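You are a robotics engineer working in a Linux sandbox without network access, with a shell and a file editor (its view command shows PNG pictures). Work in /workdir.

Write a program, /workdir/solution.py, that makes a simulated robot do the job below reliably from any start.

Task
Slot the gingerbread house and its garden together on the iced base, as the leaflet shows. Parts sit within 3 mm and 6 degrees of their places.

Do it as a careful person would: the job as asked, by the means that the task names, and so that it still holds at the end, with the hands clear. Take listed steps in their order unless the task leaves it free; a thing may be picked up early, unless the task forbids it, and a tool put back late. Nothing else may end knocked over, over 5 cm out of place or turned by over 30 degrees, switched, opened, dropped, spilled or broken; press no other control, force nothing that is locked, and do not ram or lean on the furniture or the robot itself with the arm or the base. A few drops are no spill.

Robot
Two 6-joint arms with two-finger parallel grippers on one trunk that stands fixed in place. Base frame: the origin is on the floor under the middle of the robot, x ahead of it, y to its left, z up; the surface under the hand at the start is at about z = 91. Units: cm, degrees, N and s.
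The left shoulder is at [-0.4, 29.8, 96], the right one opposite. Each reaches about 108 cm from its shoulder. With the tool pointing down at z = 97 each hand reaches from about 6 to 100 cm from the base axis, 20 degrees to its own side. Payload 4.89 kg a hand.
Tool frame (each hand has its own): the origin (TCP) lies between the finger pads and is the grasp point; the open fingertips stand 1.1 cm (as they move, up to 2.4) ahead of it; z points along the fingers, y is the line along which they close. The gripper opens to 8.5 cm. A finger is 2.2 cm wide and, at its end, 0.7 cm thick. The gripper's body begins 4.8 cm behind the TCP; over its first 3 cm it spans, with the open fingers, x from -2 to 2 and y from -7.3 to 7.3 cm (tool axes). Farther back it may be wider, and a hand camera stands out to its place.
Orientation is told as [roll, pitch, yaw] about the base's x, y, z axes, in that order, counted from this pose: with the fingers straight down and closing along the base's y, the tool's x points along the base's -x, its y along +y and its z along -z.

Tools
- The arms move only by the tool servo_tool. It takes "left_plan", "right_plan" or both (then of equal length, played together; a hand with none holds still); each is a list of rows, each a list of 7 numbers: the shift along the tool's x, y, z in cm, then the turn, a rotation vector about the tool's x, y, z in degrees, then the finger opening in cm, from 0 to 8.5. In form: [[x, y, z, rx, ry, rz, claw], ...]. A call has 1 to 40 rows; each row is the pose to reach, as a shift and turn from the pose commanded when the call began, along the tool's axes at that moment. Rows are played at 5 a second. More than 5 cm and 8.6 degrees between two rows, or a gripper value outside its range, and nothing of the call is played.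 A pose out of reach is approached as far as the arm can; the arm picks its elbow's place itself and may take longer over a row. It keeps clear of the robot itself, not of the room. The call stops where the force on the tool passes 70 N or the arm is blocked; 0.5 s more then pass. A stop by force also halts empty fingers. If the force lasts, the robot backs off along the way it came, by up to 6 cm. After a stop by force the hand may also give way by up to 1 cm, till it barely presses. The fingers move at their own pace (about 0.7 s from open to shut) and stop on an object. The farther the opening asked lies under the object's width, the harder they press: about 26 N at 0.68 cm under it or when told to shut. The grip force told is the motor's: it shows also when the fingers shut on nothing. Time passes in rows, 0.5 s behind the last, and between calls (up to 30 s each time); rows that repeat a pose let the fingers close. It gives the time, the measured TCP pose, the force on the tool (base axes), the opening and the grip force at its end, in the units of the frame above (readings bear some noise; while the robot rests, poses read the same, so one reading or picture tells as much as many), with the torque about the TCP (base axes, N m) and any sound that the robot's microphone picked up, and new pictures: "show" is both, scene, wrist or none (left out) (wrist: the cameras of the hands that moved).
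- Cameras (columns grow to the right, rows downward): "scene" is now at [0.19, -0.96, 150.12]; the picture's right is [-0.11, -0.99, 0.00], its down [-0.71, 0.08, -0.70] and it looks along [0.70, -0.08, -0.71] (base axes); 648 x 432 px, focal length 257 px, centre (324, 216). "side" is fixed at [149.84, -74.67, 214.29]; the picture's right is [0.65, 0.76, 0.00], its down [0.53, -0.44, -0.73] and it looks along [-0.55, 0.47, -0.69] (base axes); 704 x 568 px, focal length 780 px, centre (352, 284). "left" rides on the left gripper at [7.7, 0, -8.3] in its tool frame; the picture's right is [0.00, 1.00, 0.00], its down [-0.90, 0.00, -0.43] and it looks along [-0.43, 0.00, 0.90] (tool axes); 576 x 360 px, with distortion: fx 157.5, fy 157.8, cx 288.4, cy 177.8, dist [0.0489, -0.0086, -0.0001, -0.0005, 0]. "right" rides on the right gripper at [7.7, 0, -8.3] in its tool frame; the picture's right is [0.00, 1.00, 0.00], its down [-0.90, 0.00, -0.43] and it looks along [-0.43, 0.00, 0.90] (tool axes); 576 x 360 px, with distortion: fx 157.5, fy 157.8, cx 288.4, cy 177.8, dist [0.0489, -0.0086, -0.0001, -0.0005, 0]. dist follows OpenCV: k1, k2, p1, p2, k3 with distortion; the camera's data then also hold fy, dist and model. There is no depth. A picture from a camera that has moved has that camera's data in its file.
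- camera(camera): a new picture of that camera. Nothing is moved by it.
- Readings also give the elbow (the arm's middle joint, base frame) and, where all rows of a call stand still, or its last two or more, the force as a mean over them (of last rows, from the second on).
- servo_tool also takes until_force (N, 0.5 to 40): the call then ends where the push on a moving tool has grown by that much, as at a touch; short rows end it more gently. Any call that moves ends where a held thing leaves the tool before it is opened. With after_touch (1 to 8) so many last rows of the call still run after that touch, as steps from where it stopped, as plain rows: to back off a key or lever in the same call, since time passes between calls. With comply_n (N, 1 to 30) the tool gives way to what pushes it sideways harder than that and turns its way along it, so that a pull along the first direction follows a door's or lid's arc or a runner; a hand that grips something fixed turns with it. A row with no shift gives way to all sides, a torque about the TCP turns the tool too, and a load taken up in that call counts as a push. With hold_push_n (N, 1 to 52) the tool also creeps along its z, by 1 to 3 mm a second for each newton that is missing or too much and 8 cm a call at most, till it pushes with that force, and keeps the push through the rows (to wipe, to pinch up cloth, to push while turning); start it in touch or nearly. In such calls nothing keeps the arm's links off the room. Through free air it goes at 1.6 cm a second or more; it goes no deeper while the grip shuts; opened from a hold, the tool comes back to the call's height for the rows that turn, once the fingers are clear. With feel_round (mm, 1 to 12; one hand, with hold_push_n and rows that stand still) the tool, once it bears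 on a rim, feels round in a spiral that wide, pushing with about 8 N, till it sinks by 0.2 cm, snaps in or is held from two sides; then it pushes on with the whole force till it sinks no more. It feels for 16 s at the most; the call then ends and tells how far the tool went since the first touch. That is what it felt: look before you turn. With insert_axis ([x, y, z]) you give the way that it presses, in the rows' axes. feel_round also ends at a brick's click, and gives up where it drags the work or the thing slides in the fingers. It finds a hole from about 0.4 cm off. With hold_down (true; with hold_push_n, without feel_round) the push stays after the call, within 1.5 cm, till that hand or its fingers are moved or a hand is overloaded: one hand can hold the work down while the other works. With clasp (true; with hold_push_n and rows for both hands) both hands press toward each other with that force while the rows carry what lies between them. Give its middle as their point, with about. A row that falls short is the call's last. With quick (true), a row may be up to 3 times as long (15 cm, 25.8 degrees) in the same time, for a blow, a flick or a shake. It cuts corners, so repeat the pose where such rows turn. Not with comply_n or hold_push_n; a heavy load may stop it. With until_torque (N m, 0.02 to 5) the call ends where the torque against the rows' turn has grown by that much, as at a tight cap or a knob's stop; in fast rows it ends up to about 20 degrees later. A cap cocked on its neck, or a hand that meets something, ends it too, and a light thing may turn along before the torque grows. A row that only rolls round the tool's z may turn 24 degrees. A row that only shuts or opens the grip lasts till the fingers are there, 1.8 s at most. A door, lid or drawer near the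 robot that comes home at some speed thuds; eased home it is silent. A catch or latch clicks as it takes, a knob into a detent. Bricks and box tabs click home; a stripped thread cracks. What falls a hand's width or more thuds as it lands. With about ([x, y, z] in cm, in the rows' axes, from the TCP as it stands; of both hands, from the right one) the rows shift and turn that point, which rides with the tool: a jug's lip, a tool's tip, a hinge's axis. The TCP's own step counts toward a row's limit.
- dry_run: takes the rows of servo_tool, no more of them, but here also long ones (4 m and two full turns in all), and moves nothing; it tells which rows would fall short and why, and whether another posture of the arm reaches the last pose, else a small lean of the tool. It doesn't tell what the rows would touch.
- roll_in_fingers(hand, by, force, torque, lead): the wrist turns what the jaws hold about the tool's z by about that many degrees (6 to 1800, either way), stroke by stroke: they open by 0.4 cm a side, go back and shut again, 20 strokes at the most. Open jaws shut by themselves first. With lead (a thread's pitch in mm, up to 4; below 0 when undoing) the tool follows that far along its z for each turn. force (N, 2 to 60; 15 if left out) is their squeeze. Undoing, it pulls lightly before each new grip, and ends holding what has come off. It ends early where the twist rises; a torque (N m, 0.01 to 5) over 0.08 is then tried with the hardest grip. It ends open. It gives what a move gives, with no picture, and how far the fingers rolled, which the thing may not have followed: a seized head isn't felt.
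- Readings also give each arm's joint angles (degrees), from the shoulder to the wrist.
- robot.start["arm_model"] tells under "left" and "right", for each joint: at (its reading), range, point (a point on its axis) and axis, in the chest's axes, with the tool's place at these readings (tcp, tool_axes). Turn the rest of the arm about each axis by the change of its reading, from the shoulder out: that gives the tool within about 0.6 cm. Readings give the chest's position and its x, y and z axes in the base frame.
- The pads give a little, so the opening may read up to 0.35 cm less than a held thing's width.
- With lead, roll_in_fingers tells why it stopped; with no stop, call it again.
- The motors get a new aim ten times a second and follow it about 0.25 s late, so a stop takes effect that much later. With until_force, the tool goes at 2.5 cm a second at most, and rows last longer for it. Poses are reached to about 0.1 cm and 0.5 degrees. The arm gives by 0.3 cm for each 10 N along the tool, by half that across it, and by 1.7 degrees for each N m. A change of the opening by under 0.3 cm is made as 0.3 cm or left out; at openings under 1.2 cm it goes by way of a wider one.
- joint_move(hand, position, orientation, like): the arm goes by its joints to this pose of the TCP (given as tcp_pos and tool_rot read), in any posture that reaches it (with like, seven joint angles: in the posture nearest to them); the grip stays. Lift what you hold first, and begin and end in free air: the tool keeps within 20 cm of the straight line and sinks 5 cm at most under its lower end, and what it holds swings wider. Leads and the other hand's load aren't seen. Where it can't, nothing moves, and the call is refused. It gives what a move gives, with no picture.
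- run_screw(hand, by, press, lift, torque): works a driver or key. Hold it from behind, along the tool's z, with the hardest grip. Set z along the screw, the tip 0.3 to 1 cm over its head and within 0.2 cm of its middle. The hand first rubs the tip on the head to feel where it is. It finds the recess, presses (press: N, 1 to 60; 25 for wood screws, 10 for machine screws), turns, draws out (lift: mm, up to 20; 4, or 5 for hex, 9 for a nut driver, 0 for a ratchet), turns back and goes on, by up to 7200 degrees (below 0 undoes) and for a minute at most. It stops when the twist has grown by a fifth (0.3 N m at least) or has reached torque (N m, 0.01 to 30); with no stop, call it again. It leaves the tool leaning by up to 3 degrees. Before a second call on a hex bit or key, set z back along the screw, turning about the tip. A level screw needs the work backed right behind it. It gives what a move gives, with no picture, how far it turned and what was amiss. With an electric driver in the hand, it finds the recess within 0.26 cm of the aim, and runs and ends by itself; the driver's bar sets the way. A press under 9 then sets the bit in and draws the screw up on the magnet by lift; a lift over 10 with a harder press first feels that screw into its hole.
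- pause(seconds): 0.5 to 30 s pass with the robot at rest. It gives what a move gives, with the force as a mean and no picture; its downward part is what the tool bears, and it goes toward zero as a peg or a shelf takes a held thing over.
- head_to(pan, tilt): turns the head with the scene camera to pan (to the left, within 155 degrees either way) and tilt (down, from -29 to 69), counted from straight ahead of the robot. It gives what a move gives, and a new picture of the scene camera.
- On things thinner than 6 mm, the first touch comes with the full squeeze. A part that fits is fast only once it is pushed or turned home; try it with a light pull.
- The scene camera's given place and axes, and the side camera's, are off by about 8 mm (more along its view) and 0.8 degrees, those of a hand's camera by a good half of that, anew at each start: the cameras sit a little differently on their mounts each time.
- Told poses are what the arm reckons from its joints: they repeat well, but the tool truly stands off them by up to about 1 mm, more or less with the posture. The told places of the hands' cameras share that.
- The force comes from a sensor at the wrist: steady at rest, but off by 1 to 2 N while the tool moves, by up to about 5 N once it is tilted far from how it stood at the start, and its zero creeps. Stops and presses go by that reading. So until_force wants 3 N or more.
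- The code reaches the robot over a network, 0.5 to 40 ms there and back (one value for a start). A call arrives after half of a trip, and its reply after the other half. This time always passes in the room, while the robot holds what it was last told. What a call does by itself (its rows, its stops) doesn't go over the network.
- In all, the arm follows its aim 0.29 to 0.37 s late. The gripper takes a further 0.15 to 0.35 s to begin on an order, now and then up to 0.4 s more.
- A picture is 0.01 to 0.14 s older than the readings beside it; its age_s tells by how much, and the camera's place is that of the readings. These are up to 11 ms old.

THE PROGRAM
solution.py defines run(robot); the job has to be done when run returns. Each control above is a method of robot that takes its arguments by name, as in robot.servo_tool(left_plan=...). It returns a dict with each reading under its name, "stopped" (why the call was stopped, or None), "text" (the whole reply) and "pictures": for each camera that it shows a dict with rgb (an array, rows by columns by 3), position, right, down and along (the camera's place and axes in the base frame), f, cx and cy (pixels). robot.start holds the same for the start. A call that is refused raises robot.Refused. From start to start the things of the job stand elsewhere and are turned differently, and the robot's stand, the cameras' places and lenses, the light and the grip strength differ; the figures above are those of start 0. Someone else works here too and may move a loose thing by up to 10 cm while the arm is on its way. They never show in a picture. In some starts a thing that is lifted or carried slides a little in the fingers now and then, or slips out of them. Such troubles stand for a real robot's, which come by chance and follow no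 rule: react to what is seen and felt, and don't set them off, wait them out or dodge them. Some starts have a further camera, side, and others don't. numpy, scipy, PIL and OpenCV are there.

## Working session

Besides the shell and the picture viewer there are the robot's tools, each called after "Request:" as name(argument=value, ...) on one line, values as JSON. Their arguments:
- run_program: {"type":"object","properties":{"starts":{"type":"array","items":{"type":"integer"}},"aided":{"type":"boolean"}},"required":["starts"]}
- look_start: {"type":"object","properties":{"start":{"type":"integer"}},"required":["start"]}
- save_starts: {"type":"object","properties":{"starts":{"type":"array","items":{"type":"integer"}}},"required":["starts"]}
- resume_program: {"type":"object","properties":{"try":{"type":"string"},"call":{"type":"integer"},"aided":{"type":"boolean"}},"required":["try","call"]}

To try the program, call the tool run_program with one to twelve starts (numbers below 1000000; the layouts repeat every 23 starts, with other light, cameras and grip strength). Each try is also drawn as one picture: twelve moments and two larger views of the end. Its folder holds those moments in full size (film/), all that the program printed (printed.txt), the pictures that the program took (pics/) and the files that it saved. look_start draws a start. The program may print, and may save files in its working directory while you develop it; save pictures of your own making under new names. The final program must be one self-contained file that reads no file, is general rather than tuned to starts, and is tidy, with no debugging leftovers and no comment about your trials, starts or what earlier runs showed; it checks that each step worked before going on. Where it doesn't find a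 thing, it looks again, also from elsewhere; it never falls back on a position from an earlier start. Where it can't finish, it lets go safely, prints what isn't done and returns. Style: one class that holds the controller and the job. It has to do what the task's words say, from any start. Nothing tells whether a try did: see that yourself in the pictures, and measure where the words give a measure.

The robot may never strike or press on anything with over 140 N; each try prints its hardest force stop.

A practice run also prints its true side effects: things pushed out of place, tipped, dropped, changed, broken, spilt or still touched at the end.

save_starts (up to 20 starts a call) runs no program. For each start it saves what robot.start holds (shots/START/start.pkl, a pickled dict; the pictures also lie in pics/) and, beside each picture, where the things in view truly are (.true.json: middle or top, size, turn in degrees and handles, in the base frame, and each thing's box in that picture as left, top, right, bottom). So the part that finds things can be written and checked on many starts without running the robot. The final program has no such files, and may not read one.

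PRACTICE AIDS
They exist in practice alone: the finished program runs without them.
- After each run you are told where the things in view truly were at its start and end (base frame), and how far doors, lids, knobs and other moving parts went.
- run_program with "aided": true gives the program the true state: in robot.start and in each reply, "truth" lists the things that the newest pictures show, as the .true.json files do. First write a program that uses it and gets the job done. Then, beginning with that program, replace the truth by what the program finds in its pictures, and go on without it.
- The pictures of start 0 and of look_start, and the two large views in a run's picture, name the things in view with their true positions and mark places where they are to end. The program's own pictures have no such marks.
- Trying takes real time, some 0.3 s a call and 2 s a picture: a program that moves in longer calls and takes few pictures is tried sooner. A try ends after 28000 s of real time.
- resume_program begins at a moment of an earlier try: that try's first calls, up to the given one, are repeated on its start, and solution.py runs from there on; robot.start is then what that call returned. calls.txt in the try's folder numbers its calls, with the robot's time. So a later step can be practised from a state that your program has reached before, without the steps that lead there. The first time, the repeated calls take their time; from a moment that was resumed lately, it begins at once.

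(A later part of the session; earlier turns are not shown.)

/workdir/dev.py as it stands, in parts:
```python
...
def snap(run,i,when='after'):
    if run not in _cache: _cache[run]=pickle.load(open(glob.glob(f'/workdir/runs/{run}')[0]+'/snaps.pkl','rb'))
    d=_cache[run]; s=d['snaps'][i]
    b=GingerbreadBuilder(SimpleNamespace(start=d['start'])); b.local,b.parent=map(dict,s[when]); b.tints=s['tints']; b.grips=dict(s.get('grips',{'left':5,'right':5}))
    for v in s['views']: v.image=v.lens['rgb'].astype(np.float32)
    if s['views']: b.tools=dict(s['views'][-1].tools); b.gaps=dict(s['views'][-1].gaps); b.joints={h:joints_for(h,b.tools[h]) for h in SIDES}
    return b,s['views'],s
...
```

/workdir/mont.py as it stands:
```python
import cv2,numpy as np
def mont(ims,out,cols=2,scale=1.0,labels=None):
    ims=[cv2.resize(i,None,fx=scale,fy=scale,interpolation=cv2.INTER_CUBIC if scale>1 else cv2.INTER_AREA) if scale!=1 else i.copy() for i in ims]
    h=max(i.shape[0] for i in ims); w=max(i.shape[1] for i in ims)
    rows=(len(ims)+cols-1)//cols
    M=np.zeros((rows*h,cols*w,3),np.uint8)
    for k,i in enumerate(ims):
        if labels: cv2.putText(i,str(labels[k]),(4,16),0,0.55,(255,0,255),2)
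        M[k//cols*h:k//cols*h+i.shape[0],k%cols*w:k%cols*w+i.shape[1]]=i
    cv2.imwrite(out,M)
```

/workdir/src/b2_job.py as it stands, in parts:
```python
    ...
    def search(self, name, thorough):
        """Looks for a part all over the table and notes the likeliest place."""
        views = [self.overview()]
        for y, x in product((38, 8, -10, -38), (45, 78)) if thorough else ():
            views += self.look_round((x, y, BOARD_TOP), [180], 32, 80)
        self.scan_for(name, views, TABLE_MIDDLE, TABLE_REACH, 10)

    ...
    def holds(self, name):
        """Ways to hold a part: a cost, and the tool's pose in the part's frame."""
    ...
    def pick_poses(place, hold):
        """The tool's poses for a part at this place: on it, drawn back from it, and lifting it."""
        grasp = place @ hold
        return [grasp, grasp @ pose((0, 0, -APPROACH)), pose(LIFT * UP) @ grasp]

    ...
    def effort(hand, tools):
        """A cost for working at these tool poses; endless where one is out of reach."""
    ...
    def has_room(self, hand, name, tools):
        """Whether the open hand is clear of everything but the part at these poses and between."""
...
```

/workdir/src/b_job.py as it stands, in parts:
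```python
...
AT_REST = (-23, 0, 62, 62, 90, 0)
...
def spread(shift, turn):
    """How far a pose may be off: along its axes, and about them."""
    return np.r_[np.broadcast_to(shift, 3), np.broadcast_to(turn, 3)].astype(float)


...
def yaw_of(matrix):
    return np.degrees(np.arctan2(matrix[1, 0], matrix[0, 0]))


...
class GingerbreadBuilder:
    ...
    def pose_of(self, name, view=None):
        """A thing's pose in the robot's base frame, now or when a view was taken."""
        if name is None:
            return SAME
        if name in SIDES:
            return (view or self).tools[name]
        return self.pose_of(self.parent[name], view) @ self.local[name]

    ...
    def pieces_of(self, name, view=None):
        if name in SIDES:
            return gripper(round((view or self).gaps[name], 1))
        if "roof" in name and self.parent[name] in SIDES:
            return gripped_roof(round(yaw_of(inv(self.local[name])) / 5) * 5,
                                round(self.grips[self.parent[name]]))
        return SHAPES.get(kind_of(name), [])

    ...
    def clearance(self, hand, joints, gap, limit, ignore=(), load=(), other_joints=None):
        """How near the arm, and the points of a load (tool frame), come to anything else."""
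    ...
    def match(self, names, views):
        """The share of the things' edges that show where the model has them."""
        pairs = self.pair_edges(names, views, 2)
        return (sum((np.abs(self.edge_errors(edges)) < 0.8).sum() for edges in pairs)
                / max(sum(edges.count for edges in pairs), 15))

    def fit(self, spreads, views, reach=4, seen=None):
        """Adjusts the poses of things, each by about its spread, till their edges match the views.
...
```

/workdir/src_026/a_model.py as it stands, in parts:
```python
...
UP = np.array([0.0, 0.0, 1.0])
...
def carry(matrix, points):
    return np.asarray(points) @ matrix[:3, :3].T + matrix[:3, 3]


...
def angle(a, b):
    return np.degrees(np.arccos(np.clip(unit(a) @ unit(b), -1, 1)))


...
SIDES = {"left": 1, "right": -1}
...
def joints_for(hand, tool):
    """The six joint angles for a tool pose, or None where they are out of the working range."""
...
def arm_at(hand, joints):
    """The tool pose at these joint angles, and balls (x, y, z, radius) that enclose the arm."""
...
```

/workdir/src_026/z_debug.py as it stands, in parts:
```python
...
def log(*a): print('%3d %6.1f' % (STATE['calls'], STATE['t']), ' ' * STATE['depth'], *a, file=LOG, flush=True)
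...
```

Request:
run_program(starts=[4,5,6,9,11,13])

```text
start 4: the program ran to its end; ended at 2604 s after 769 calls; force stops 1, the hardest at 81 N; side effects: none; picture: runs/029_start4/film.png
truly, at the start (base frame, cm): iced base middle [53.4, 13.4, 93.4], turned -29.0 degrees; window gable middle [81.1, 37.2, 99.1], turned -92.0 degrees; door gable middle [76.6, 37.3, 99.1], turned -92.0 degrees; gingerbread wall middle [72.1, 37.5, 95.5], turned -92.0 degrees; gingerbread roof middle [57.0, 41.7, 93.5], turned 50.0 degrees; gingerbread wall middle [67.6, 37.6, 95.5], turned -92.0 degrees; gingerbread roof middle [50.5, -24.4, 93.5], turned 175.0 degrees; candy stick middle [62.3, -17.2, 93.6], turned -2.0 degrees; lower tree half middle [75.9, -12.7, 96.9], turned -92.0 degrees; lower tree half middle [75.5, -22.7, 96.9], turned -92.0 degrees; pointed tree half middle [80.1, -12.8, 97.4], turned -92.0 degrees; pointed tree half middle [79.7, -22.8, 97.4], turned -92.0 degrees; gingerbread fence middle [71.7, -12.5, 94.8], turned -92.0 degrees; gingerbread fence middle [71.3, -22.5, 94.8], turned -92.0 degrees; red lollipop middle [82.7, -5.9, 92.6], turned -66.0 degrees; yellow lollipop middle [78.2, 6.1, 93.0], turned -67.0 degrees
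truly, at the end (base frame, cm): iced base middle [53.4, 13.4, 93.4], turned -29.0 degrees; window gable middle [53.7, 23.0, 100.0], turned -30.0 degrees; door gable middle [49.2, 15.1, 100.0], turned -30.0 degrees; gingerbread wall middle [55.8, 16.5, 97.6], turned 60.0 degrees; gingerbread roof middle [55.3, 16.9, 104.0], turned 150.0 degrees; gingerbread wall middle [47.1, 21.5, 97.6], turned 61.0 degrees; gingerbread roof middle [47.6, 21.3, 104.0], turned -30.0 degrees; candy stick middle [51.5, 19.1, 107.3], turned 150.0 degrees; lower tree half middle [64.4, 13.5, 97.8], turned -29.0 degrees; lower tree half middle [59.5, 4.8, 97.8], turned -29.0 degrees; pointed tree half middle [64.4, 13.4, 99.5], turned -119.0 degrees; pointed tree half middle [59.4, 4.8, 99.5], turned 61.0 degrees; gingerbread fence middle [40.1, 10.3, 95.7], turned -29.0 degrees; gingerbread fence middle [49.9, 4.8, 95.7], turned -29.0 degrees; red lollipop middle [43.1, 12.7, 96.6], turned -57.0 degrees; yellow lollipop middle [50.3, 8.8, 96.6], turned -172.0 degrees
truly, parts that move: island top drawer slides from 0 (shut) to 418 (open) mm: 0 at the start, 0 to 0 on the way, 0 at the end
The house and its garden are complete.
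cpu 256

start 5: the program ran to its end; ended at 2106 s after 585 calls; force stops 0; side effects: none; picture: runs/029_start5/film.png
truly, at the start (base frame, cm): iced base middle [52.1, 9.6, 93.4], turned -82.0 degrees; window gable middle [67.1, 37.3, 99.1], turned -79.0 degrees; door gable middle [62.7, 36.5, 99.1], turned -79.0 degrees; gingerbread wall middle [58.2, 35.6, 95.5], turned -79.0 degrees; gingerbread roof middle [40.0, 33.8, 93.5], turned 64.0 degrees; gingerbread wall middle [53.8, 34.8, 95.5], turned -79.0 degrees; gingerbread roof middle [45.6, -18.9, 93.4], turned -25.0 degrees; candy stick middle [60.8, -19.9, 93.6], turned 11.0 degrees; lower tree half middle [73.0, -12.5, 96.9], turned -79.0 degrees; lower tree half middle [74.8, -22.3, 96.9], turned -79.0 degrees; pointed tree half middle [77.1, -11.7, 97.4], turned -79.0 degrees; pointed tree half middle [79.0, -21.5, 97.4], turned -79.0 degrees; gingerbread fence middle [68.9, -13.3, 94.8], turned -79.0 degrees; gingerbread fence middle [70.7, -23.1, 94.8], turned -79.0 degrees; red lollipop middle [59.6, -11.2, 93.0], turned 51.0 degrees; yellow lollipop middle [54.0, -33.6, 92.6], turned -25.0 degrees
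truly, at the end (base frame, cm): iced base middle [52.1, 9.6, 93.4], turned -82.0 degrees; window gable middle [59.9, 15.2, 100.0], turned -82.0 degrees; door gable middle [51.0, 14.0, 100.0], turned -82.0 degrees; gingerbread wall middle [56.1, 9.6, 97.6], turned 8.0 degrees; gingerbread roof middle [56.1, 10.2, 104.0], turned 98.0 degrees; gingerbread wall middle [54.8, 19.6, 97.6], turned 8.0 degrees; gingerbread roof middle [54.8, 19.0, 104.0], turned 98.0 degrees; candy stick middle [55.6, 14.6, 107.3], turned 98.0 degrees; lower tree half middle [58.8, 0.9, 97.8], turned -82.0 degrees; lower tree half middle [48.9, -0.4, 97.8], turned -82.0 degrees; pointed tree half middle [58.8, 0.9, 99.5], turned 8.0 degrees; pointed tree half middle [48.9, -0.5, 99.5], turned 8.0 degrees; gingerbread fence middle [68.9, -13.3, 94.8], turned -79.0 degrees; gingerbread fence middle [70.7, -23.1, 94.8], turned -79.0 degrees; red lollipop middle [59.6, -11.2, 93.0], turned 51.0 degrees; yellow lollipop middle [54.0, -33.6, 92.6], turned -25.0 degrees
Not done: red lollipop, yellow lollipop, fence 1, fence 2
cpu 191

start 6: the program ran to its end; ended at 2674 s after 775 calls; force stops 0; side effects: none; picture: runs/029_start6/film.png
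truly, at the start (base frame, cm): iced base middle [60.6, 9.6, 93.4], turned -73.0 degrees; window gable middle [85.2, 36.1, 99.1], turned -89.0 degrees; door gable middle [80.7, 36.0, 99.1], turned -89.0 degrees; gingerbread wall middle [76.2, 35.9, 95.5], turned -89.0 degrees; gingerbread roof middle [53.3, 41.8, 93.3], turned 68.0 degrees; gingerbread wall middle [71.7, 35.8, 95.5], turned -89.0 degrees; gingerbread roof middle [54.0, -25.4, 93.3], turned 122.0 degrees; candy stick middle [69.6, -19.3, 93.6], turned 1.0 degrees; lower tree half middle [82.9, -13.9, 96.9], turned -89.0 degrees; lower tree half middle [83.1, -23.9, 96.9], turned -89.0 degrees; pointed tree half middle [87.1, -13.8, 97.4], turned -89.0 degrees; pointed tree half middle [87.3, -23.8, 97.4], turned -89.0 degrees; gingerbread fence middle [78.7, -14.0, 94.8], turned -89.0 degrees; gingerbread fence middle [78.9, -24.0, 94.8], turned -89.0 degrees; red lollipop middle [87.1, -5.5, 93.0], turned -145.0 degrees; yellow lollipop middle [83.8, 1.3, 93.0], turned 132.0 degrees
truly, at the end (base frame, cm): iced base middle [60.6, 9.6, 93.4], turned -73.0 degrees; window gable middle [67.4, 16.4, 100.0], turned -73.0 degrees; door gable middle [58.8, 13.8, 100.0], turned -73.0 degrees; gingerbread wall middle [64.5, 10.3, 97.6], turned 17.0 degrees; gingerbread roof middle [64.4, 10.8, 104.0], turned -73.0 degrees; gingerbread wall middle [61.6, 19.8, 97.6], turned 17.0 degrees; gingerbread roof middle [62.0, 19.4, 104.0], turned -73.0 degrees; candy stick middle [63.1, 15.1, 107.3], turned 107.0 degrees; lower tree half middle [68.6, 2.1, 97.8], turned -73.0 degrees; lower tree half middle [59.0, -0.8, 97.8], turned -73.0 degrees; pointed tree half middle [68.5, 2.0, 99.5], turned -163.0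 degrees; pointed tree half middle [59.0, -0.8, 99.5], turned 16.0 degrees; gingerbread fence middle [48.9, 16.6, 95.7], turned -73.0 degrees; gingerbread fence middle [52.2, 5.9, 95.7], turned -73.0 degrees; red lollipop middle [52.8, 16.2, 96.6], turned 142.0 degrees; yellow lollipop middle [55.1, 8.5, 96.6], turned 103.0 degrees
The house and its garden are complete.
cpu 266

start 9: the program ran to its end; ended at 2503 s after 734 calls; force stops 0; side effects: none; picture: runs/029_start9/film.png
truly, at the start (base frame, cm): iced base middle [43.9, -3.1, 93.3], turned -30.0 degrees; window gable middle [75.7, 23.8, 99.1], turned -90.0 degrees; door gable middle [71.2, 23.8, 99.1], turned -90.0 degrees; gingerbread wall middle [66.7, 23.8, 95.5], turned -90.0 degrees; gingerbread roof middle [43.3, 26.8, 93.3], turned 145.0 degrees; gingerbread wall middle [62.2, 23.9, 95.5], turned -90.0 degrees; gingerbread roof middle [42.8, -30.8, 93.2], turned -180.0 degrees; candy stick middle [58.3, -31.1, 93.6], turned 0.0 degrees; lower tree half middle [71.8, -26.2, 96.9], turned -90.0 degrees; lower tree half middle [71.7, -36.2, 96.9], turned -90.0 degrees; pointed tree half middle [76.0, -26.2, 97.4], turned -90.0 degrees; pointed tree half middle [75.9, -36.2, 97.4], turned -90.0 degrees; gingerbread fence middle [67.6, -26.2, 94.8], turned -90.0 degrees; gingerbread fence middle [67.5, -36.2, 94.8], turned -90.0 degrees; red lollipop middle [65.6, 1.5, 93.0], turned 23.0 degrees; yellow lollipop middle [68.6, -44.4, 94.2], turned -3.0 degrees
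truly, at the end (base frame, cm): iced base middle [43.8, -3.1, 93.3], turned -30.0 degrees; window gable middle [43.6, 6.5, 100.0], turned -30.0 degrees; door gable middle [39.2, -1.4, 99.7], turned -30.0 degrees; gingerbread wall middle [45.9, 0.1, 97.7], turned 60.0 degrees; gingerbread roof middle [45.0, 0.4, 104.0], turned 152.0 degrees; gingerbread wall middle [37.2, 5.0, 97.1], turned 60.0 degrees; gingerbread roof middle [37.3, 4.7, 103.5], turned -31.0 degrees; candy stick middle [40.9, 2.5, 107.1], turned 150.0 degrees; lower tree half middle [54.4, -3.0, 98.4], turned -30.0 degrees; lower tree half middle [49.5, -11.7, 98.1], turned -30.0 degrees; pointed tree half middle [54.3, -3.0, 100.1], turned 60.0 degrees; pointed tree half middle [49.4, -11.8, 99.8], turned 61.0 degrees; gingerbread fence middle [30.3, -6.1, 94.8], turned -30.0 degrees; gingerbread fence middle [40.1, -11.6, 95.4], turned -30.0 degrees; red lollipop middle [33.3, -3.6, 95.9], turned -141.0 degrees; yellow lollipop middle [40.3, -7.7, 96.3], turned 54.0 degrees
The house and its garden are complete.
cpu 241

start 11: the program ran to its end; ended at 2665 s after 788 calls; force stops 0; side effects: none; picture: runs/029_start11/film.png
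truly, at the start (base frame, cm): iced base middle [49.9, 1.4, 93.4], turned 69.0 degrees; window gable middle [81.4, 29.5, 99.1], turned -91.0 degrees; door gable middle [76.9, 29.6, 99.1], turned -91.0 degrees; gingerbread wall middle [72.4, 29.7, 95.5], turned -91.0 degrees; gingerbread roof middle [49.0, 33.4, 93.3], turned 54.0 degrees; gingerbread wall middle [67.9, 29.8, 95.5], turned -91.0 degrees; gingerbread roof middle [50.0, -26.5, 93.5], turned 30.0 degrees; candy stick middle [63.2, -25.1, 93.6], turned -1.0 degrees; lower tree half middle [76.7, -20.4, 96.9], turned -91.0 degrees; lower tree half middle [76.5, -30.4, 96.9], turned -91.0 degrees; pointed tree half middle [80.9, -20.5, 97.4], turned -91.0 degrees; pointed tree half middle [80.7, -30.5, 97.4], turned -91.0 degrees; gingerbread fence middle [72.5, -20.3, 94.8], turned -91.0 degrees; gingerbread fence middle [72.3, -30.3, 94.8], turned -91.0 degrees; red lollipop middle [84.8, -14.6, 94.2], turned -61.0 degrees; yellow lollipop middle [68.8, -38.5, 94.2], turned 1.0 degrees
truly, at the end (base frame, cm): iced base middle [49.7, 1.4, 93.4], turned 69.0 degrees; window gable middle [39.6, 0.1, 99.3], turned 69.0 degrees; door gable middle [48.1, -3.0, 99.9], turned 69.0 degrees; gingerbread wall middle [45.8, 3.3, 97.3], turned 159.0 degrees; gingerbread roof middle [44.8, 2.8, 103.6], turned -114.0 degrees; gingerbread wall middle [42.3, -6.1, 97.0], turned 159.0 degrees; gingerbread roof middle [41.5, -5.4, 103.4], turned 74.0 degrees; candy stick middle [43.3, -1.4, 106.8], turned -110.0 degrees; lower tree half middle [47.5, 12.2, 97.5], turned 69.0 degrees; lower tree half middle [56.8, 8.8, 98.3], turned 70.0 degrees; pointed tree half middle [47.4, 12.2, 99.3], turned 159.0 degrees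; pointed tree half middle [56.8, 8.8, 100.0], turned 160.0 degrees; gingerbread fence middle [54.6, -11.3, 96.1], turned 69.0 degrees; gingerbread fence middle [58.5, -0.8, 96.4], turned 70.0 degrees; red lollipop middle [51.4, -8.6, 96.7], turned -26.0 degrees; yellow lollipop middle [54.2, -1.0, 96.9], turned 144.0 degrees
Not done: roof 1
cpu 256

start 13: the program ran to its end; ended at 2584 s after 756 calls; force stops 0; side effects: none; picture: runs/029_start13/film.png
truly, at the start (base frame, cm): iced base middle [59.0, -9.3, 93.4], turned -98.0 degrees; window gable middle [77.1, 16.0, 99.1], turned -98.0 degrees; door gable middle [72.6, 16.6, 99.1], turned -98.0 degrees; gingerbread wall middle [68.2, 17.2, 95.5], turned -98.0 degrees; gingerbread roof middle [52.6, 26.6, 93.5], turned 58.0 degrees; gingerbread wall middle [63.7, 17.8, 95.5], turned -98.0 degrees; gingerbread roof middle [42.5, -29.7, 93.5], turned 90.0 degrees; candy stick middle [52.9, -36.2, 93.6], turned -8.0 degrees; lower tree half middle [66.9, -33.1, 96.9], turned -98.0 degrees; lower tree half middle [65.5, -43.0, 96.9], turned -98.0 degrees; pointed tree half middle [71.0, -33.7, 97.4], turned -98.0 degrees; pointed tree half middle [69.7, -43.6, 97.4], turned -98.0 degrees; gingerbread fence middle [62.7, -32.5, 94.8], turned -98.0 degrees; gingerbread fence middle [61.4, -42.4, 94.8], turned -98.0 degrees; red lollipop middle [47.5, -40.6, 93.0], turned -161.0 degrees; yellow lollipop middle [75.9, -23.7, 94.2], turned -46.0 degrees
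truly, at the end (base frame, cm): iced base middle [59.0, -9.3, 93.4], turned -98.0 degrees; window gable middle [68.0, -5.9, 100.0], turned -98.0 degrees; door gable middle [59.1, -4.7, 100.0], turned -98.0 degrees; gingerbread wall middle [62.8, -10.3, 97.6], turned -8.0 degrees; gingerbread roof middle [64.2, -0.9, 104.0], turned -98.0 degrees; gingerbread wall middle [64.1, -0.5, 97.6], turned -8.0 degrees; gingerbread roof middle [63.0, -9.8, 104.0], turned 82.0 degrees; candy stick middle [63.7, -5.4, 107.3], turned 82.0 degrees; lower tree half middle [63.1, -19.4, 97.8], turned -98.0 degrees; lower tree half middle [53.3, -18.1, 97.8], turned -98.0 degrees; pointed tree half middle [63.0, -19.4, 99.5], turned -8.0 degrees; pointed tree half middle [53.2, -18.1, 99.5], turned -8.0 degrees; gingerbread fence middle [51.2, 2.0, 95.7], turned -98.0 degrees; gingerbread fence middle [49.7, -9.1, 95.7], turned -98.0 degrees; red lollipop middle [54.8, -0.1, 96.6], turned 128.0 degrees; yellow lollipop middle [53.8, -7.9, 96.6], turned -86.0 degrees
The house and its garden are complete.
cpu 262
```

```bash
cd /workdir; for s in 4 5 6 9 11 13; do echo == $s; ./lg 029_start$s | grep "STOP\|SHORT\|REFUSED\|set_down\|assemble.*False\|pick.*False\|place.* False\|inspect" | cut -c1-150; echo lowers $(grep -c " lower \(left\|right\)" runs/029_start$s/log.txt) failed $(grep -c FAILED runs/029_start$s/log.txt); done; ./lg 029_start5 570 | cut -c1-130
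```

```text
== 4
295 STOP stopped in row 6 (left hand): the held thing left the tool; the commanded pose is now the measured one
295 place left roof 2 False lean 8 joints [-8. 11. 90. 94. 92. -51.] 
297 set_down left roof 2 mid [60.36 36.91 102.98] yaw 65.0 tilt 7.6 
317 STOP stopped in row 29 (left hand): the force on the tool passed its limit at 81 N (the readings are from after the stop) (hand on the other arm);
558 place right red lollipop False lean 0 joints [15. 58. 29. 87. 90. 15.] 
567 set_down right red lollipop mid [41.52 -2.07 92. ] yaw -42.7 tilt 76.4 
767 inspect [] (46s)
lowers 16 failed 15
== 5
585 assemble red lollipop ==== False (16s)
lowers 11 failed 12
== 6
95 place left window gable False lean 0 joints [-6. 44. 39. 83. 90. -94.] 
104 set_down left window gable off rack [-0.13 0.04 0.05 0.03 0.19 -0.2 ] 
117 place left window gable False lean 0 joints [-6. 44. 39. 83. 90. -94.] (6s)
123 set_down left window gable off rack [-0.09 0.11 0.04 0.43 -0.11 -0.4 ] 
773 inspect [] (45s)
lowers 17 failed 12
== 9
563 SHORT , approached as far as the arm can: row 33 (row 33: the arm would meet the other arm; short by 0.5 cm and 2.0 degrees) right_tcp_p
733 inspect [] (47s)
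lowers 16 failed 3
== 11
745 assemble roof 1 ==== False 
787 inspect ['roof 1'] (63s)
lowers 16 failed 2
== 13
600 place right yellow lollipop False lean 0 joints [36. 2. 110. 113. 90. 150.] 
607 set_down right yellow lollipop mid [38.04 14.99 92.67] yaw -156.2 tilt 61.0 
755 inspect [] (46s)
lowers 16 failed 8
576 find_stick#124 red lollipop 2.15 [0.71 0.62 0.82] mid [59.6 -11.16 93.11] yaw 40.8 tilt 81.5 
576 recognise#125 red lollipop True mid [59.6 -11.16 93.11] yaw 40.8 tilt 81.5 [0.74, 0.47, 0.73] 
584 find_stick#127 red lollipop 2.14 [0.69 0.63 0.82] mid [59.61 -11.15 93.12] yaw 41.7 tilt 82.2 
584 recognise#128 red lollipop True mid [59.61 -11.15 93.12] yaw 41.7 tilt 82.2 [0.7, 0.5, 0.74] 
585 assemble red lollipop ==== False (16s)
```

```bash
cd /workdir && ./lg 029_start4 285 335 | cut -c1-170; echo; ./lg 029_start6 85 135 | cut -c1-140; echo; ./lg 029_start9 555 566 | cut -c1-170
```

```text
288 recognise#57 roof 2 True mid [57.03 41.63 93.46] yaw 49.9 tilt 0.3 [0.91, 0.83, 0.59] 
293 set_fingers left ask 1.85 gap 2.09 grip 7.0 
294 pick left roof 2 True gap 2.09 grip 7.3 lean 0 joints [-15. 4. 109. 113. 90. -73.] F [-1.03 -0.5 -1.31] 
295 STOP stopped in row 6 (left hand): the held thing left the tool; the commanded pose is now the measured one
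295 travel left FAILED to [58.59 15.09 107.66] 
295 place left roof 2 False lean 8 joints [-8. 11. 90. 94. 92. -51.] 
297 let_go left roof 2 mid [60.36 36.91 102.98] yaw 65.0 tilt 7.6 
297 set_down left roof 2 mid [60.36 36.91 102.98] yaw 65.0 tilt 7.6 
303 recognise#59 roof 2 True mid [58.48 40.04 94.67] yaw 55.6 tilt 7.6 [0.77, 0.75, 0.52] 
309 recognise#61 roof 2 True mid [58.47 40. 94.62] yaw 55.8 tilt 8.2 [0.69, 0.67, 0.7] 
314 set_fingers left ask 1.85 gap 2.09 grip 8.0 
315 pick left roof 2 True gap 2.09 grip 7.0 lean 8 joints [-14. 2. 112. 122. 88. -66.] F [-0.19 -0.38 -1.26] 
317 STOP stopped in row 29 (left hand): the force on the tool passed its limit at 81 N (the readings are from after the stop) (hand on the other arm);
317 travel right FAILED to [52.56 9.24 118.55] 
323 measure_held#63 left roof 2 True slip [0.03 0.01 0.1 0.37 -0.77 -0.13] [0.59, 0.41, 0.79] 
326 measure_held#65 left roof 2 True slip [0.06 0.01 0.05 0.51 -0.69 -0.41] [0.48, 0.82] 
327 align left roof 2 foot [0.02 0.02 0.04] turn [-0.49 0.25 0.23] F [-0.29 -1.91 -1.45] 
328 lower left roof 2 height 0.00 F [0. -1.7 -0.9] grip 7.2 
332 let_go left roof 2 base off place [0.13 0.01 0. -0.49 0.25 0.23] 
332 place left roof 2 True lean 45 joints [18. 46. 34. 35. 98. 63.] (7s)

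88 recognise#23 window gable True off rack [-0.09 -0. -0.02 0.05 -0.08 -0.01] [0.76, 0.43, 0.48] 
94 set_fingers left ask 0.60 gap 0.75 grip 4.2 
95 pick left window gable True gap 0.75 grip 4.6 lean 0 joints [-6. 44. 39. 83. 90. -94.] F [0.31 -0.19 -0.7 ] 
95 travel left FAILED to [67.56 16.21 108.76] 
95 travel left FAILED to [67.56 16.21 108.76] 
95 place left window gable False lean 0 joints [-6. 44. 39. 83. 90. -94.] 
99 align left window gable foot [-0.01 -0.01 0. ] turn [-0.01 0.27 -0.19] F [0.03 -0.26 -0.79] 
102 lower left window gable height -0.01 F [-0.09 -0.16 -0.52] grip 4.4 
104 let_go left window gable board off rack [-0.13 0.04 0.05 0.03 0.19 -0.2 ] 
104 set_down left window gable off rack [-0.13 0.04 0.05 0.03 0.19 -0.2 ] 
110 recognise#24 window gable True off rack [-0.09 0.09 -0. 0.18 0.07 -0.15] [0.83, 0.49, 0.53] 
116 set_fingers left ask 0.60 gap 0.75 grip 6.2 
117 pick left window gable True gap 0.75 grip 5.9 lean 0 joints [-6. 44. 39. 83. 90. -94.] F [0.07 -0.48 -0.96] 
117 travel left FAILED to [67.56 16.21 108.76] 
117 travel left FAILED to [67.56 16.21 108.76] 
117 place left window gable False lean 0 joints [-6. 44. 39. 83. 90. -94.] (6s)
119 align left window gable foot [-0.01 0.02 0.05] turn [0.25 -0.08 -0.24] F [0.17 -0.5 -0.77] 
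121 lower left window gable height 0.04 F [-0.1 -0.2 0.2] grip 5.6 
123 let_go left window gable board off rack [-0.09 0.11 0.04 0.43 -0.11 -0.4 ] 
123 set_down left window gable off rack [-0.09 0.11 0.04 0.43 -0.11 -0.4 ] 
129 recognise#25 window gable True off rack [-0.25 0.07 0.01 0.4 -0.07 -0.34] [0.75, 0.57, 0.92] 
134 set_fingers left ask 0.60 gap 0.75 grip 6.2 
135 pick left window gable True gap 0.75 grip 6.3 lean 1 joints [-6. 43. 40. 84. 90. -95.] F [0.03 -0.11 -0.69] 

561 find_stick#105 red lollipop 2.83 [0. 0.3 0.82 0.77 0.74 0. 0.2 ] [-0.16 0.03 0.04 0.96 2.77 0.17] 
561 measure_stick left red lollipop True at [36.99 21. 99.04] way [-0.86 0.27 0.43] 
563 SHORT , approached as far as the arm can: row 33 (row 33: the arm would meet the other arm; short by 0.5 cm and 2.0 degrees) right_tcp_p
563 travel left FAILED to [33.42 -5.13 101.89] 
565 measure_held#107 left red lollipop True slip [-0.16 0.03 0.04 0.96 2.77 0.17] [0.93] 
```

```bash
cd /workdir && ./lg 029_start11 | grep -i "roof\|candy" | grep -v "set_fingers" | awk '$1>85' | cut -c1-150;  ./lg 029_start9 | grep -i "roof\|candy" | grep  "recognise" | awk '$1>85' | cut -c1-150
```

```text
265 recognise#56 roof 1 True mid [50.05 -26.43 93.47] yaw 29.7 tilt 0.4 [0.87, 0.91, 0.59] 
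272 pick right roof 1 True gap 2.09 grip 9.3 lean 0 joints [3. -2. 115. 113. 90. 9.] F [-0.56 0.37 -1.59] 
279 measure_held#58 right roof 1 True slip [0.02 -0.03 -0.06 -0.49 0.08 -0.12] [0.78, 0.88, 0.75] 
282 measure_held#60 right roof 1 True slip [0.02 -0.02 -0.06 -0.44 0.1 -0.15] [0.91, 0.75] 
284 align right roof 1 foot [-0.01 -0.01 -0. ] turn [0.38 -0.24 -0.09] F [-0.09 2.59 -3.54] 
286 lower right roof 1 height 0.04 F [-0.55 2.39 -3.6 ] grip 8.8 
290 let_go right roof 1 base off place [0.19 0.05 0.08 0.38 -0.24 -0.09] 
290 place right roof 1 True lean 47 joints [6. -23. 136. 141. 51. -19.] (6s)
297 recognise#62 roof 1 True off place [0.02 0.24 0.03 0.04 0.11 -0.1 ] [0.65, 0.57, 0.99] 
297 assemble roof 1 ==== True (13s)
304 recognise#64 roof 2 True mid [48.98 33.38 93.25] yaw 54.3 tilt 6.6 [0.86, 0.86, 0.63] 
311 pick left roof 2 True gap 2.05 grip 9.7 lean 7 joints [-7. -9. 124. 121. 89. 71.] F [-0.03 0.22 -1.24] 
319 measure_held#66 left roof 2 True slip [0.17 0.03 -0.09 0.45 -0.38 -0.22] [0.89, 0.98, 0.77] 
322 measure_held#68 left roof 2 True slip [0.16 0. -0.08 0.13 -0.2 -0.44] [0.77, 0.72] 
323 align left roof 2 foot [0.04 0.01 0.05] turn [-0.19 0.06 -0.31] F [1.04 0.41 -1.36] 
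324 lower left roof 2 height 0.02 F [0.8 0.7 -0.8] grip 10.1 
328 let_go left roof 2 base off place [0.11 0.01 0.02 -0.19 0.06 -0.31] 
328 place left roof 2 True lean 43 joints [7. -0. 106. 97. 47. -85.] (6s)
335 recognise#70 roof 2 True off place [-0.03 -0.05 0.03 -0.18 -0. 0.02] [0.7, 0.85, 0.92] 
335 assemble roof 2 ==== True (12s)
342 recognise#71 candy stick True off rack [-0.01 -0.02 0.05 0.01 0.1 0.05] [0.71, 0.76, 0.73] 
350 pick right candy stick True gap 1.15 grip 13.9 lean 0 joints [3. 16. 95. 111. 90. -85.] F [-0.45 -0.08 -0.98] 
357 measure_held#73 right candy stick True slip [-0.07 0. -0.04 -0.16 -0.35 -0.14] [0.73, 0.73, 0.62] 
360 measure_held#75 right candy stick True slip [-0.01 -0. -0.1 -0.5 -0.72 -0.15] [0.78, 0.7] 
366 align right candy stick foot [-0.08 0.09 0.02] turn [0.25 -0.24 -0.05] F [-0.5 0.15 -1.04] 
368 lower right candy stick height 0.12 F [0.1 1.5 0.5] grip 14.1 
372 let_go right candy stick base off place [0. 0.03 0.13 0.14 -0.25 0.05] 
372 place right candy stick True lean 3 joints [34. 4. 87. 94. 92. 55.] (6s)
379 recognise#77 candy stick True off place [-0.03 -0. -0.01 0.08 0.23 0.08] [0.71, 0.74, 0.75] 
379 assemble candy stick ==== True (11s)
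737 recognise#149 roof 1 True off place [0.01 0.5 0.06 -0.21 0.62 -0.38] [0.0, 0.38, 0.76, 0.75, 0.78] 
737 recognise#151 roof 2 True off place [0.01 -0.23 0.04 -0.45 -0.38 -0.18] [0.89, 0.66, 0.6, 0.72, 0.72] 
737 recognise#153 candy stick True off place [0.39 -0.04 0.02 -0.68 -0.13 0.04] [0.68, 0.69, 0.71, 0.8, 0.85] 
744 recognise#171 roof 1 True off place [-0.04 0.51 0.07 -0.08 0.05 -0.28] [0.58, 0.55, 0.95] 
745 assemble roof 1 ==== False 
752 recognise#173 candy stick True off place [0.38 -0.04 0.09 -0.65 -0.46 0.15] [0.69, 0.66, 0.77] 
759 pick right candy stick True gap 1.19 grip 13.6 lean 4 joints [35. 4. 90. 98. 92. 55.] F [0.95 0.26 -0.87] 
765 measure_held#175 right candy stick True slip [-0.05 -0. 0.01 -0.09 -0.82 -0.09] [0.48, 0.64, 0.67] (5s)
768 measure_held#177 right candy stick True slip [-0.03 -0. 0.02 -0.59 -1.19 -0.26] [0.81, 0.75] 
774 align right candy stick foot [0.07 -0.04 0.01] turn [0.7 -0.39 0.35] F [1.26 0.2 -0.35] 
776 lower right candy stick height 0.05 F [1.01 -0.35 -0.02] grip 14.1 
780 let_go right candy stick base off place [0.07 -0.01 0.16 0.7 0.01 0.36] 
780 place right candy stick True lean 3 joints [35. 5. 87. 93. 92. 55.] (7s)
787 recognise#179 candy stick True off place [0.05 -0.03 0.1 1.08 -0.27 -0.08] [0.66, 0.67, 0.77] 
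787 assemble candy stick ==== True (13s)
787 inspect ['roof 1'] (63s)
244 recognise#52 roof 1 True mid [42.73 -30.81 93.12] yaw -179.8 tilt 10.1 [0.88, 0.75, 0.76] 
281 recognise#58 roof 1 True off place [0.03 0.04 0.01 -0.12 -0.31 0.07] [0.69, 0.57, 0.85] 
287 recognise#60 roof 2 True mid [43.3 26.7 93.21] yaw 144.8 tilt 6.9 [0.86, 0.53, 0.67] 
317 recognise#66 roof 2 True off place [-0.04 -0.15 -0.02 0.29 -0. -0.45] [0.76, 0.6, 0.86] 
324 recognise#67 candy stick True off rack [-0.02 0.01 0.03 0.01 0.06 0.02] [0.73, 0.76, 0.73] 
361 recognise#73 candy stick True off place [0.04 -0.01 -0.05 -0.67 0.33 -0.22] [0.8, 0.59, 0.71] 
733 recognise#147 roof 1 True off place [-0.02 0.02 0.06 -0.31 0.26 0.44] [0.0, 0.47, 0.47, 0.91, 1.0] 
733 recognise#149 roof 2 True off place [-0.01 -0.1 -0. 0.42 -0.54 -0.19] [0.8, 0.76, 0.81, 0.71, 0.85] 
733 recognise#151 candy stick True off place [-0.08 0.01 -0.01 -1.52 0.47 0.21] [0.78, 0.77, 0.71, 0.68, 0.82] 
```

```bash
cd /workdir && cat > t27.py <<'E'
from dev import *
from collections import Counter
b,V,S=snap('029_start5',128); n='red lollipop'
for h in SIDES: b.joints[h]=np.array(AT_REST,float); b.tools[h]=arm_at(h,AT_REST)[0]
C=Counter(); rows=[]
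for hand,(cost,hold) in product(SIDES,b.holds(n)):
    T=b.pick_poses(b.pose_of(n),hold)
    if not np.isfinite(b.effort(hand,T)): C['reach']+=1; continue
    j=joints_for(hand,T[0]); c=b.clearance(hand,j,3.6,1,ignore=[n])
    who=[m for m in b.local if b.pieces_of(m) and m!=n and b.clearance(hand,j,3.6,1,ignore=[x for x in b.local if x!=m])<0.1]
    rows.append((round(c,2),hand,round(angle(T[0][:3,2],-UP)),round(yaw_of(T[0])),who,b.has_room(hand,n,T)))
print(C,len(rows))
for r in sorted(rows,reverse=True)[:14]: print(r)
print(carry(inv(b.pose_of('board')),b.pose_of(n)[:3,3]),carry(inv(b.pose_of('base')),b.pose_of(n)[:3,3]))
cv2.imwrite('pics/a.png',cv2.resize(V[0].image[:,:,::-1],None,fx=1.5,fy=1.5))
E
python3 t27.py
cat > t28.py <<'E'
from dev import *
import re
run=sys.argv[1]; T={}
for l in open(f'runs/{run}/log.txt'):
    m=re.search(r'^\s*(\d+)\s+([\d.]+)\s+recognise#(\d+) (.*?) (True|False)',l)
    if m and 'off place' in l and int(m.group(1))>280:
        b,V,S=snap(run,int(m.group(3))); out=[]
        for n in ('roof 1','roof 2','candy stick'):
            if b.parent[n]=='base':
                b.fit({n:spread(.3,3)},V,4); out.append('%.2f(%.1f)'%(b.local[n][1,3]-4,b.match([n],V)))
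        print(m.group(2),m.group(4),out,b.pose_of('base')[:3,3],b.pose_of('base')[2,:2]*57.3)
E
python3 t28.py 029_start11
```

```text
Counter({'reach': 53}) 159
(np.float64(-0.24), 'right', 60, -12, ['board'], False)
(np.float64(-0.32), 'right', 15, 168, ['board'], False)
(np.float64(-0.32), 'right', 15, -12, ['board'], False)
(np.float64(-0.32), 'left', 15, 168, ['board'], False)
(np.float64(-0.32), 'left', 15, -12, ['board'], False)
(np.float64(-0.34), 'right', 30, 168, ['board'], False)
(np.float64(-0.34), 'right', 30, -12, ['board'], False)
(np.float64(-0.38), 'right', 0, 168, ['board'], False)
(np.float64(-0.38), 'right', 0, -12, ['board'], False)
(np.float64(-0.38), 'left', 0, 168, ['board'], False)
(np.float64(-0.38), 'left', 0, -12, ['board'], False)
(np.float64(-0.4), 'right', 45, 168, ['board'], False)
(np.float64(-0.4), 'right', 45, -12, ['board'], False)
(np.float64(-0.42), 'right', 45, 168, ['board', 'fence 1'], False)
[ 47.7  -10.59   1.24] [22.97  5.99 -1.16]
1026.3 roof 1 ['0.24(0.7)'] [49.76  1.41 94.58] [ 1.47 -4.27]
1156.0 roof 2 ['0.30(0.8)', '0.05(0.8)'] [49.72  1.32 94.54] [ 1.58 -4.11]
1289.3 candy stick ['0.40(0.8)', '0.13(0.8)', '-0.03(0.7)'] [49.75  1.35 94.62] [ 1.59 -3.99]
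1419.2 lower tree half 1 ['0.24(0.1)', '0.17(0.7)', '0.21(0.7)'] [49.69  1.34 94.62] [ 1.55 -3.96]
1546.5 lower tree half 2 ['0.24(0.0)', '0.09(0.8)', '-0.03(0.1)'] [49.69  1.33 94.57] [ 1.31 -4.16]
1704.4 pointed tree half 1 ['0.24(0.0)', '0.15(0.8)', '0.05(0.8)'] [49.69  1.35 94.51] [ 1.31 -4.2 ]
1853.8 pointed tree half 2 ['0.24(0.0)', '0.14(1.0)', '-0.05(0.4)'] [49.67  1.34 94.56] [ 1.33 -4.27]
2011.7 red lollipop ['0.48(0.9)', '0.15(0.8)', '0.08(0.6)'] [49.67  1.37 94.55] [ 1.41 -4.41]
2175.0 yellow lollipop ['0.48(0.9)', '0.17(0.7)', '0.13(0.7)'] [49.67  1.36 94.55] [ 1.39 -4.36]
2301.5 fence 1 ['0.22(0.7)', '0.22(0.9)', '0.11(0.5)'] [49.65  1.38 94.51] [ 1.89 -4.55]
2443.6 fence 2 ['0.50(1.0)', '0.26(0.6)', '0.37(0.6)'] [49.63  1.39 94.5 ] [ 1.41 -4.42]
2476.1 window gable ['0.47(0.7)', '0.20(0.7)', '0.35(0.7)'] [49.61  1.37 94.5 ] [ 1.62 -4.37]
2476.1 door gable ['0.49(0.7)', '0.22(0.7)', '0.37(0.7)'] [49.6   1.37 94.52] [ 1.6  -4.25]
2476.1 wall 1 ['0.50(0.7)', '0.22(0.7)', '0.38(0.7)'] [49.59  1.37 94.52] [ 1.59 -4.21]
2476.1 wall 2 ['0.50(0.7)', '0.22(0.7)', '0.39(0.8)'] [49.59  1.36 94.53] [ 1.55 -4.18]
2476.1 roof 1 ['0.50(0.7)', '0.22(0.7)', '0.39(0.8)'] [49.59  1.37 94.53] [ 1.56 -4.18]
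2476.1 roof 2 ['0.50(0.7)', '0.23(0.7)', '0.39(0.8)'] [49.59  1.36 94.53] [ 1.55 -4.18]
2476.1 candy stick ['0.50(0.7)', '0.22(0.8)', '0.39(0.7)'] [49.59  1.36 94.53] [ 1.55 -4.18]
2476.1 lower tree half 1 ['0.50(0.7)', '0.22(0.8)', '0.39(0.7)'] [49.59  1.36 94.53] [ 1.55 -4.18]
2476.1 lower tree half 2 ['0.50(0.7)', '0.22(0.7)', '0.38(0.8)'] [49.59  1.37 94.53] [ 1.52 -4.22]
2476.1 pointed tree half 1 ['0.50(0.7)', '0.21(0.8)', '0.38(0.8)'] [49.59  1.37 94.52] [ 1.49 -4.23]
2476.1 pointed tree half 2 ['0.50(0.7)', '0.22(0.8)', '0.38(0.8)'] [49.59  1.37 94.53] [ 1.51 -4.19]
2476.1 red lollipop ['0.50(0.7)', '0.22(0.8)', '0.38(0.8)'] [49.59  1.37 94.53] [ 1.51 -4.19]
2476.1 yellow lollipop ['0.50(0.7)', '0.22(0.8)', '0.38(0.8)'] [49.59  1.37 94.53] [ 1.51 -4.19]
2476.1 fence 1 ['0.50(0.7)', '0.22(0.8)', '0.38(0.7)'] [49.59  1.37 94.53] [ 1.51 -4.19]
2476.1 fence 2 ['0.50(0.7)', '0.22(0.8)', '0.39(0.7)'] [49.59  1.37 94.53] [ 1.5  -4.19]
2530.8 roof 1 ['0.51(0.7)', '0.26(0.7)', '0.40(0.7)'] [49.61  1.4  94.55] [ 1.48 -4.25]
2560.0 candy stick ['0.48(0.8)', '0.24(0.7)', '0.38(0.7)'] [49.64  1.37 94.53] [ 1.56 -4.37]
2659.1 candy stick ['0.51(0.7)', '0.28(0.7)', '0.05(0.7)'] [49.64  1.41 94.52] [ 1.65 -4.27][ WARN:0@3.101] global loadsave.cpp:1063 imwrite_ Unsupported depth image for selected encoder is fallbacked to CV_8U.
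```

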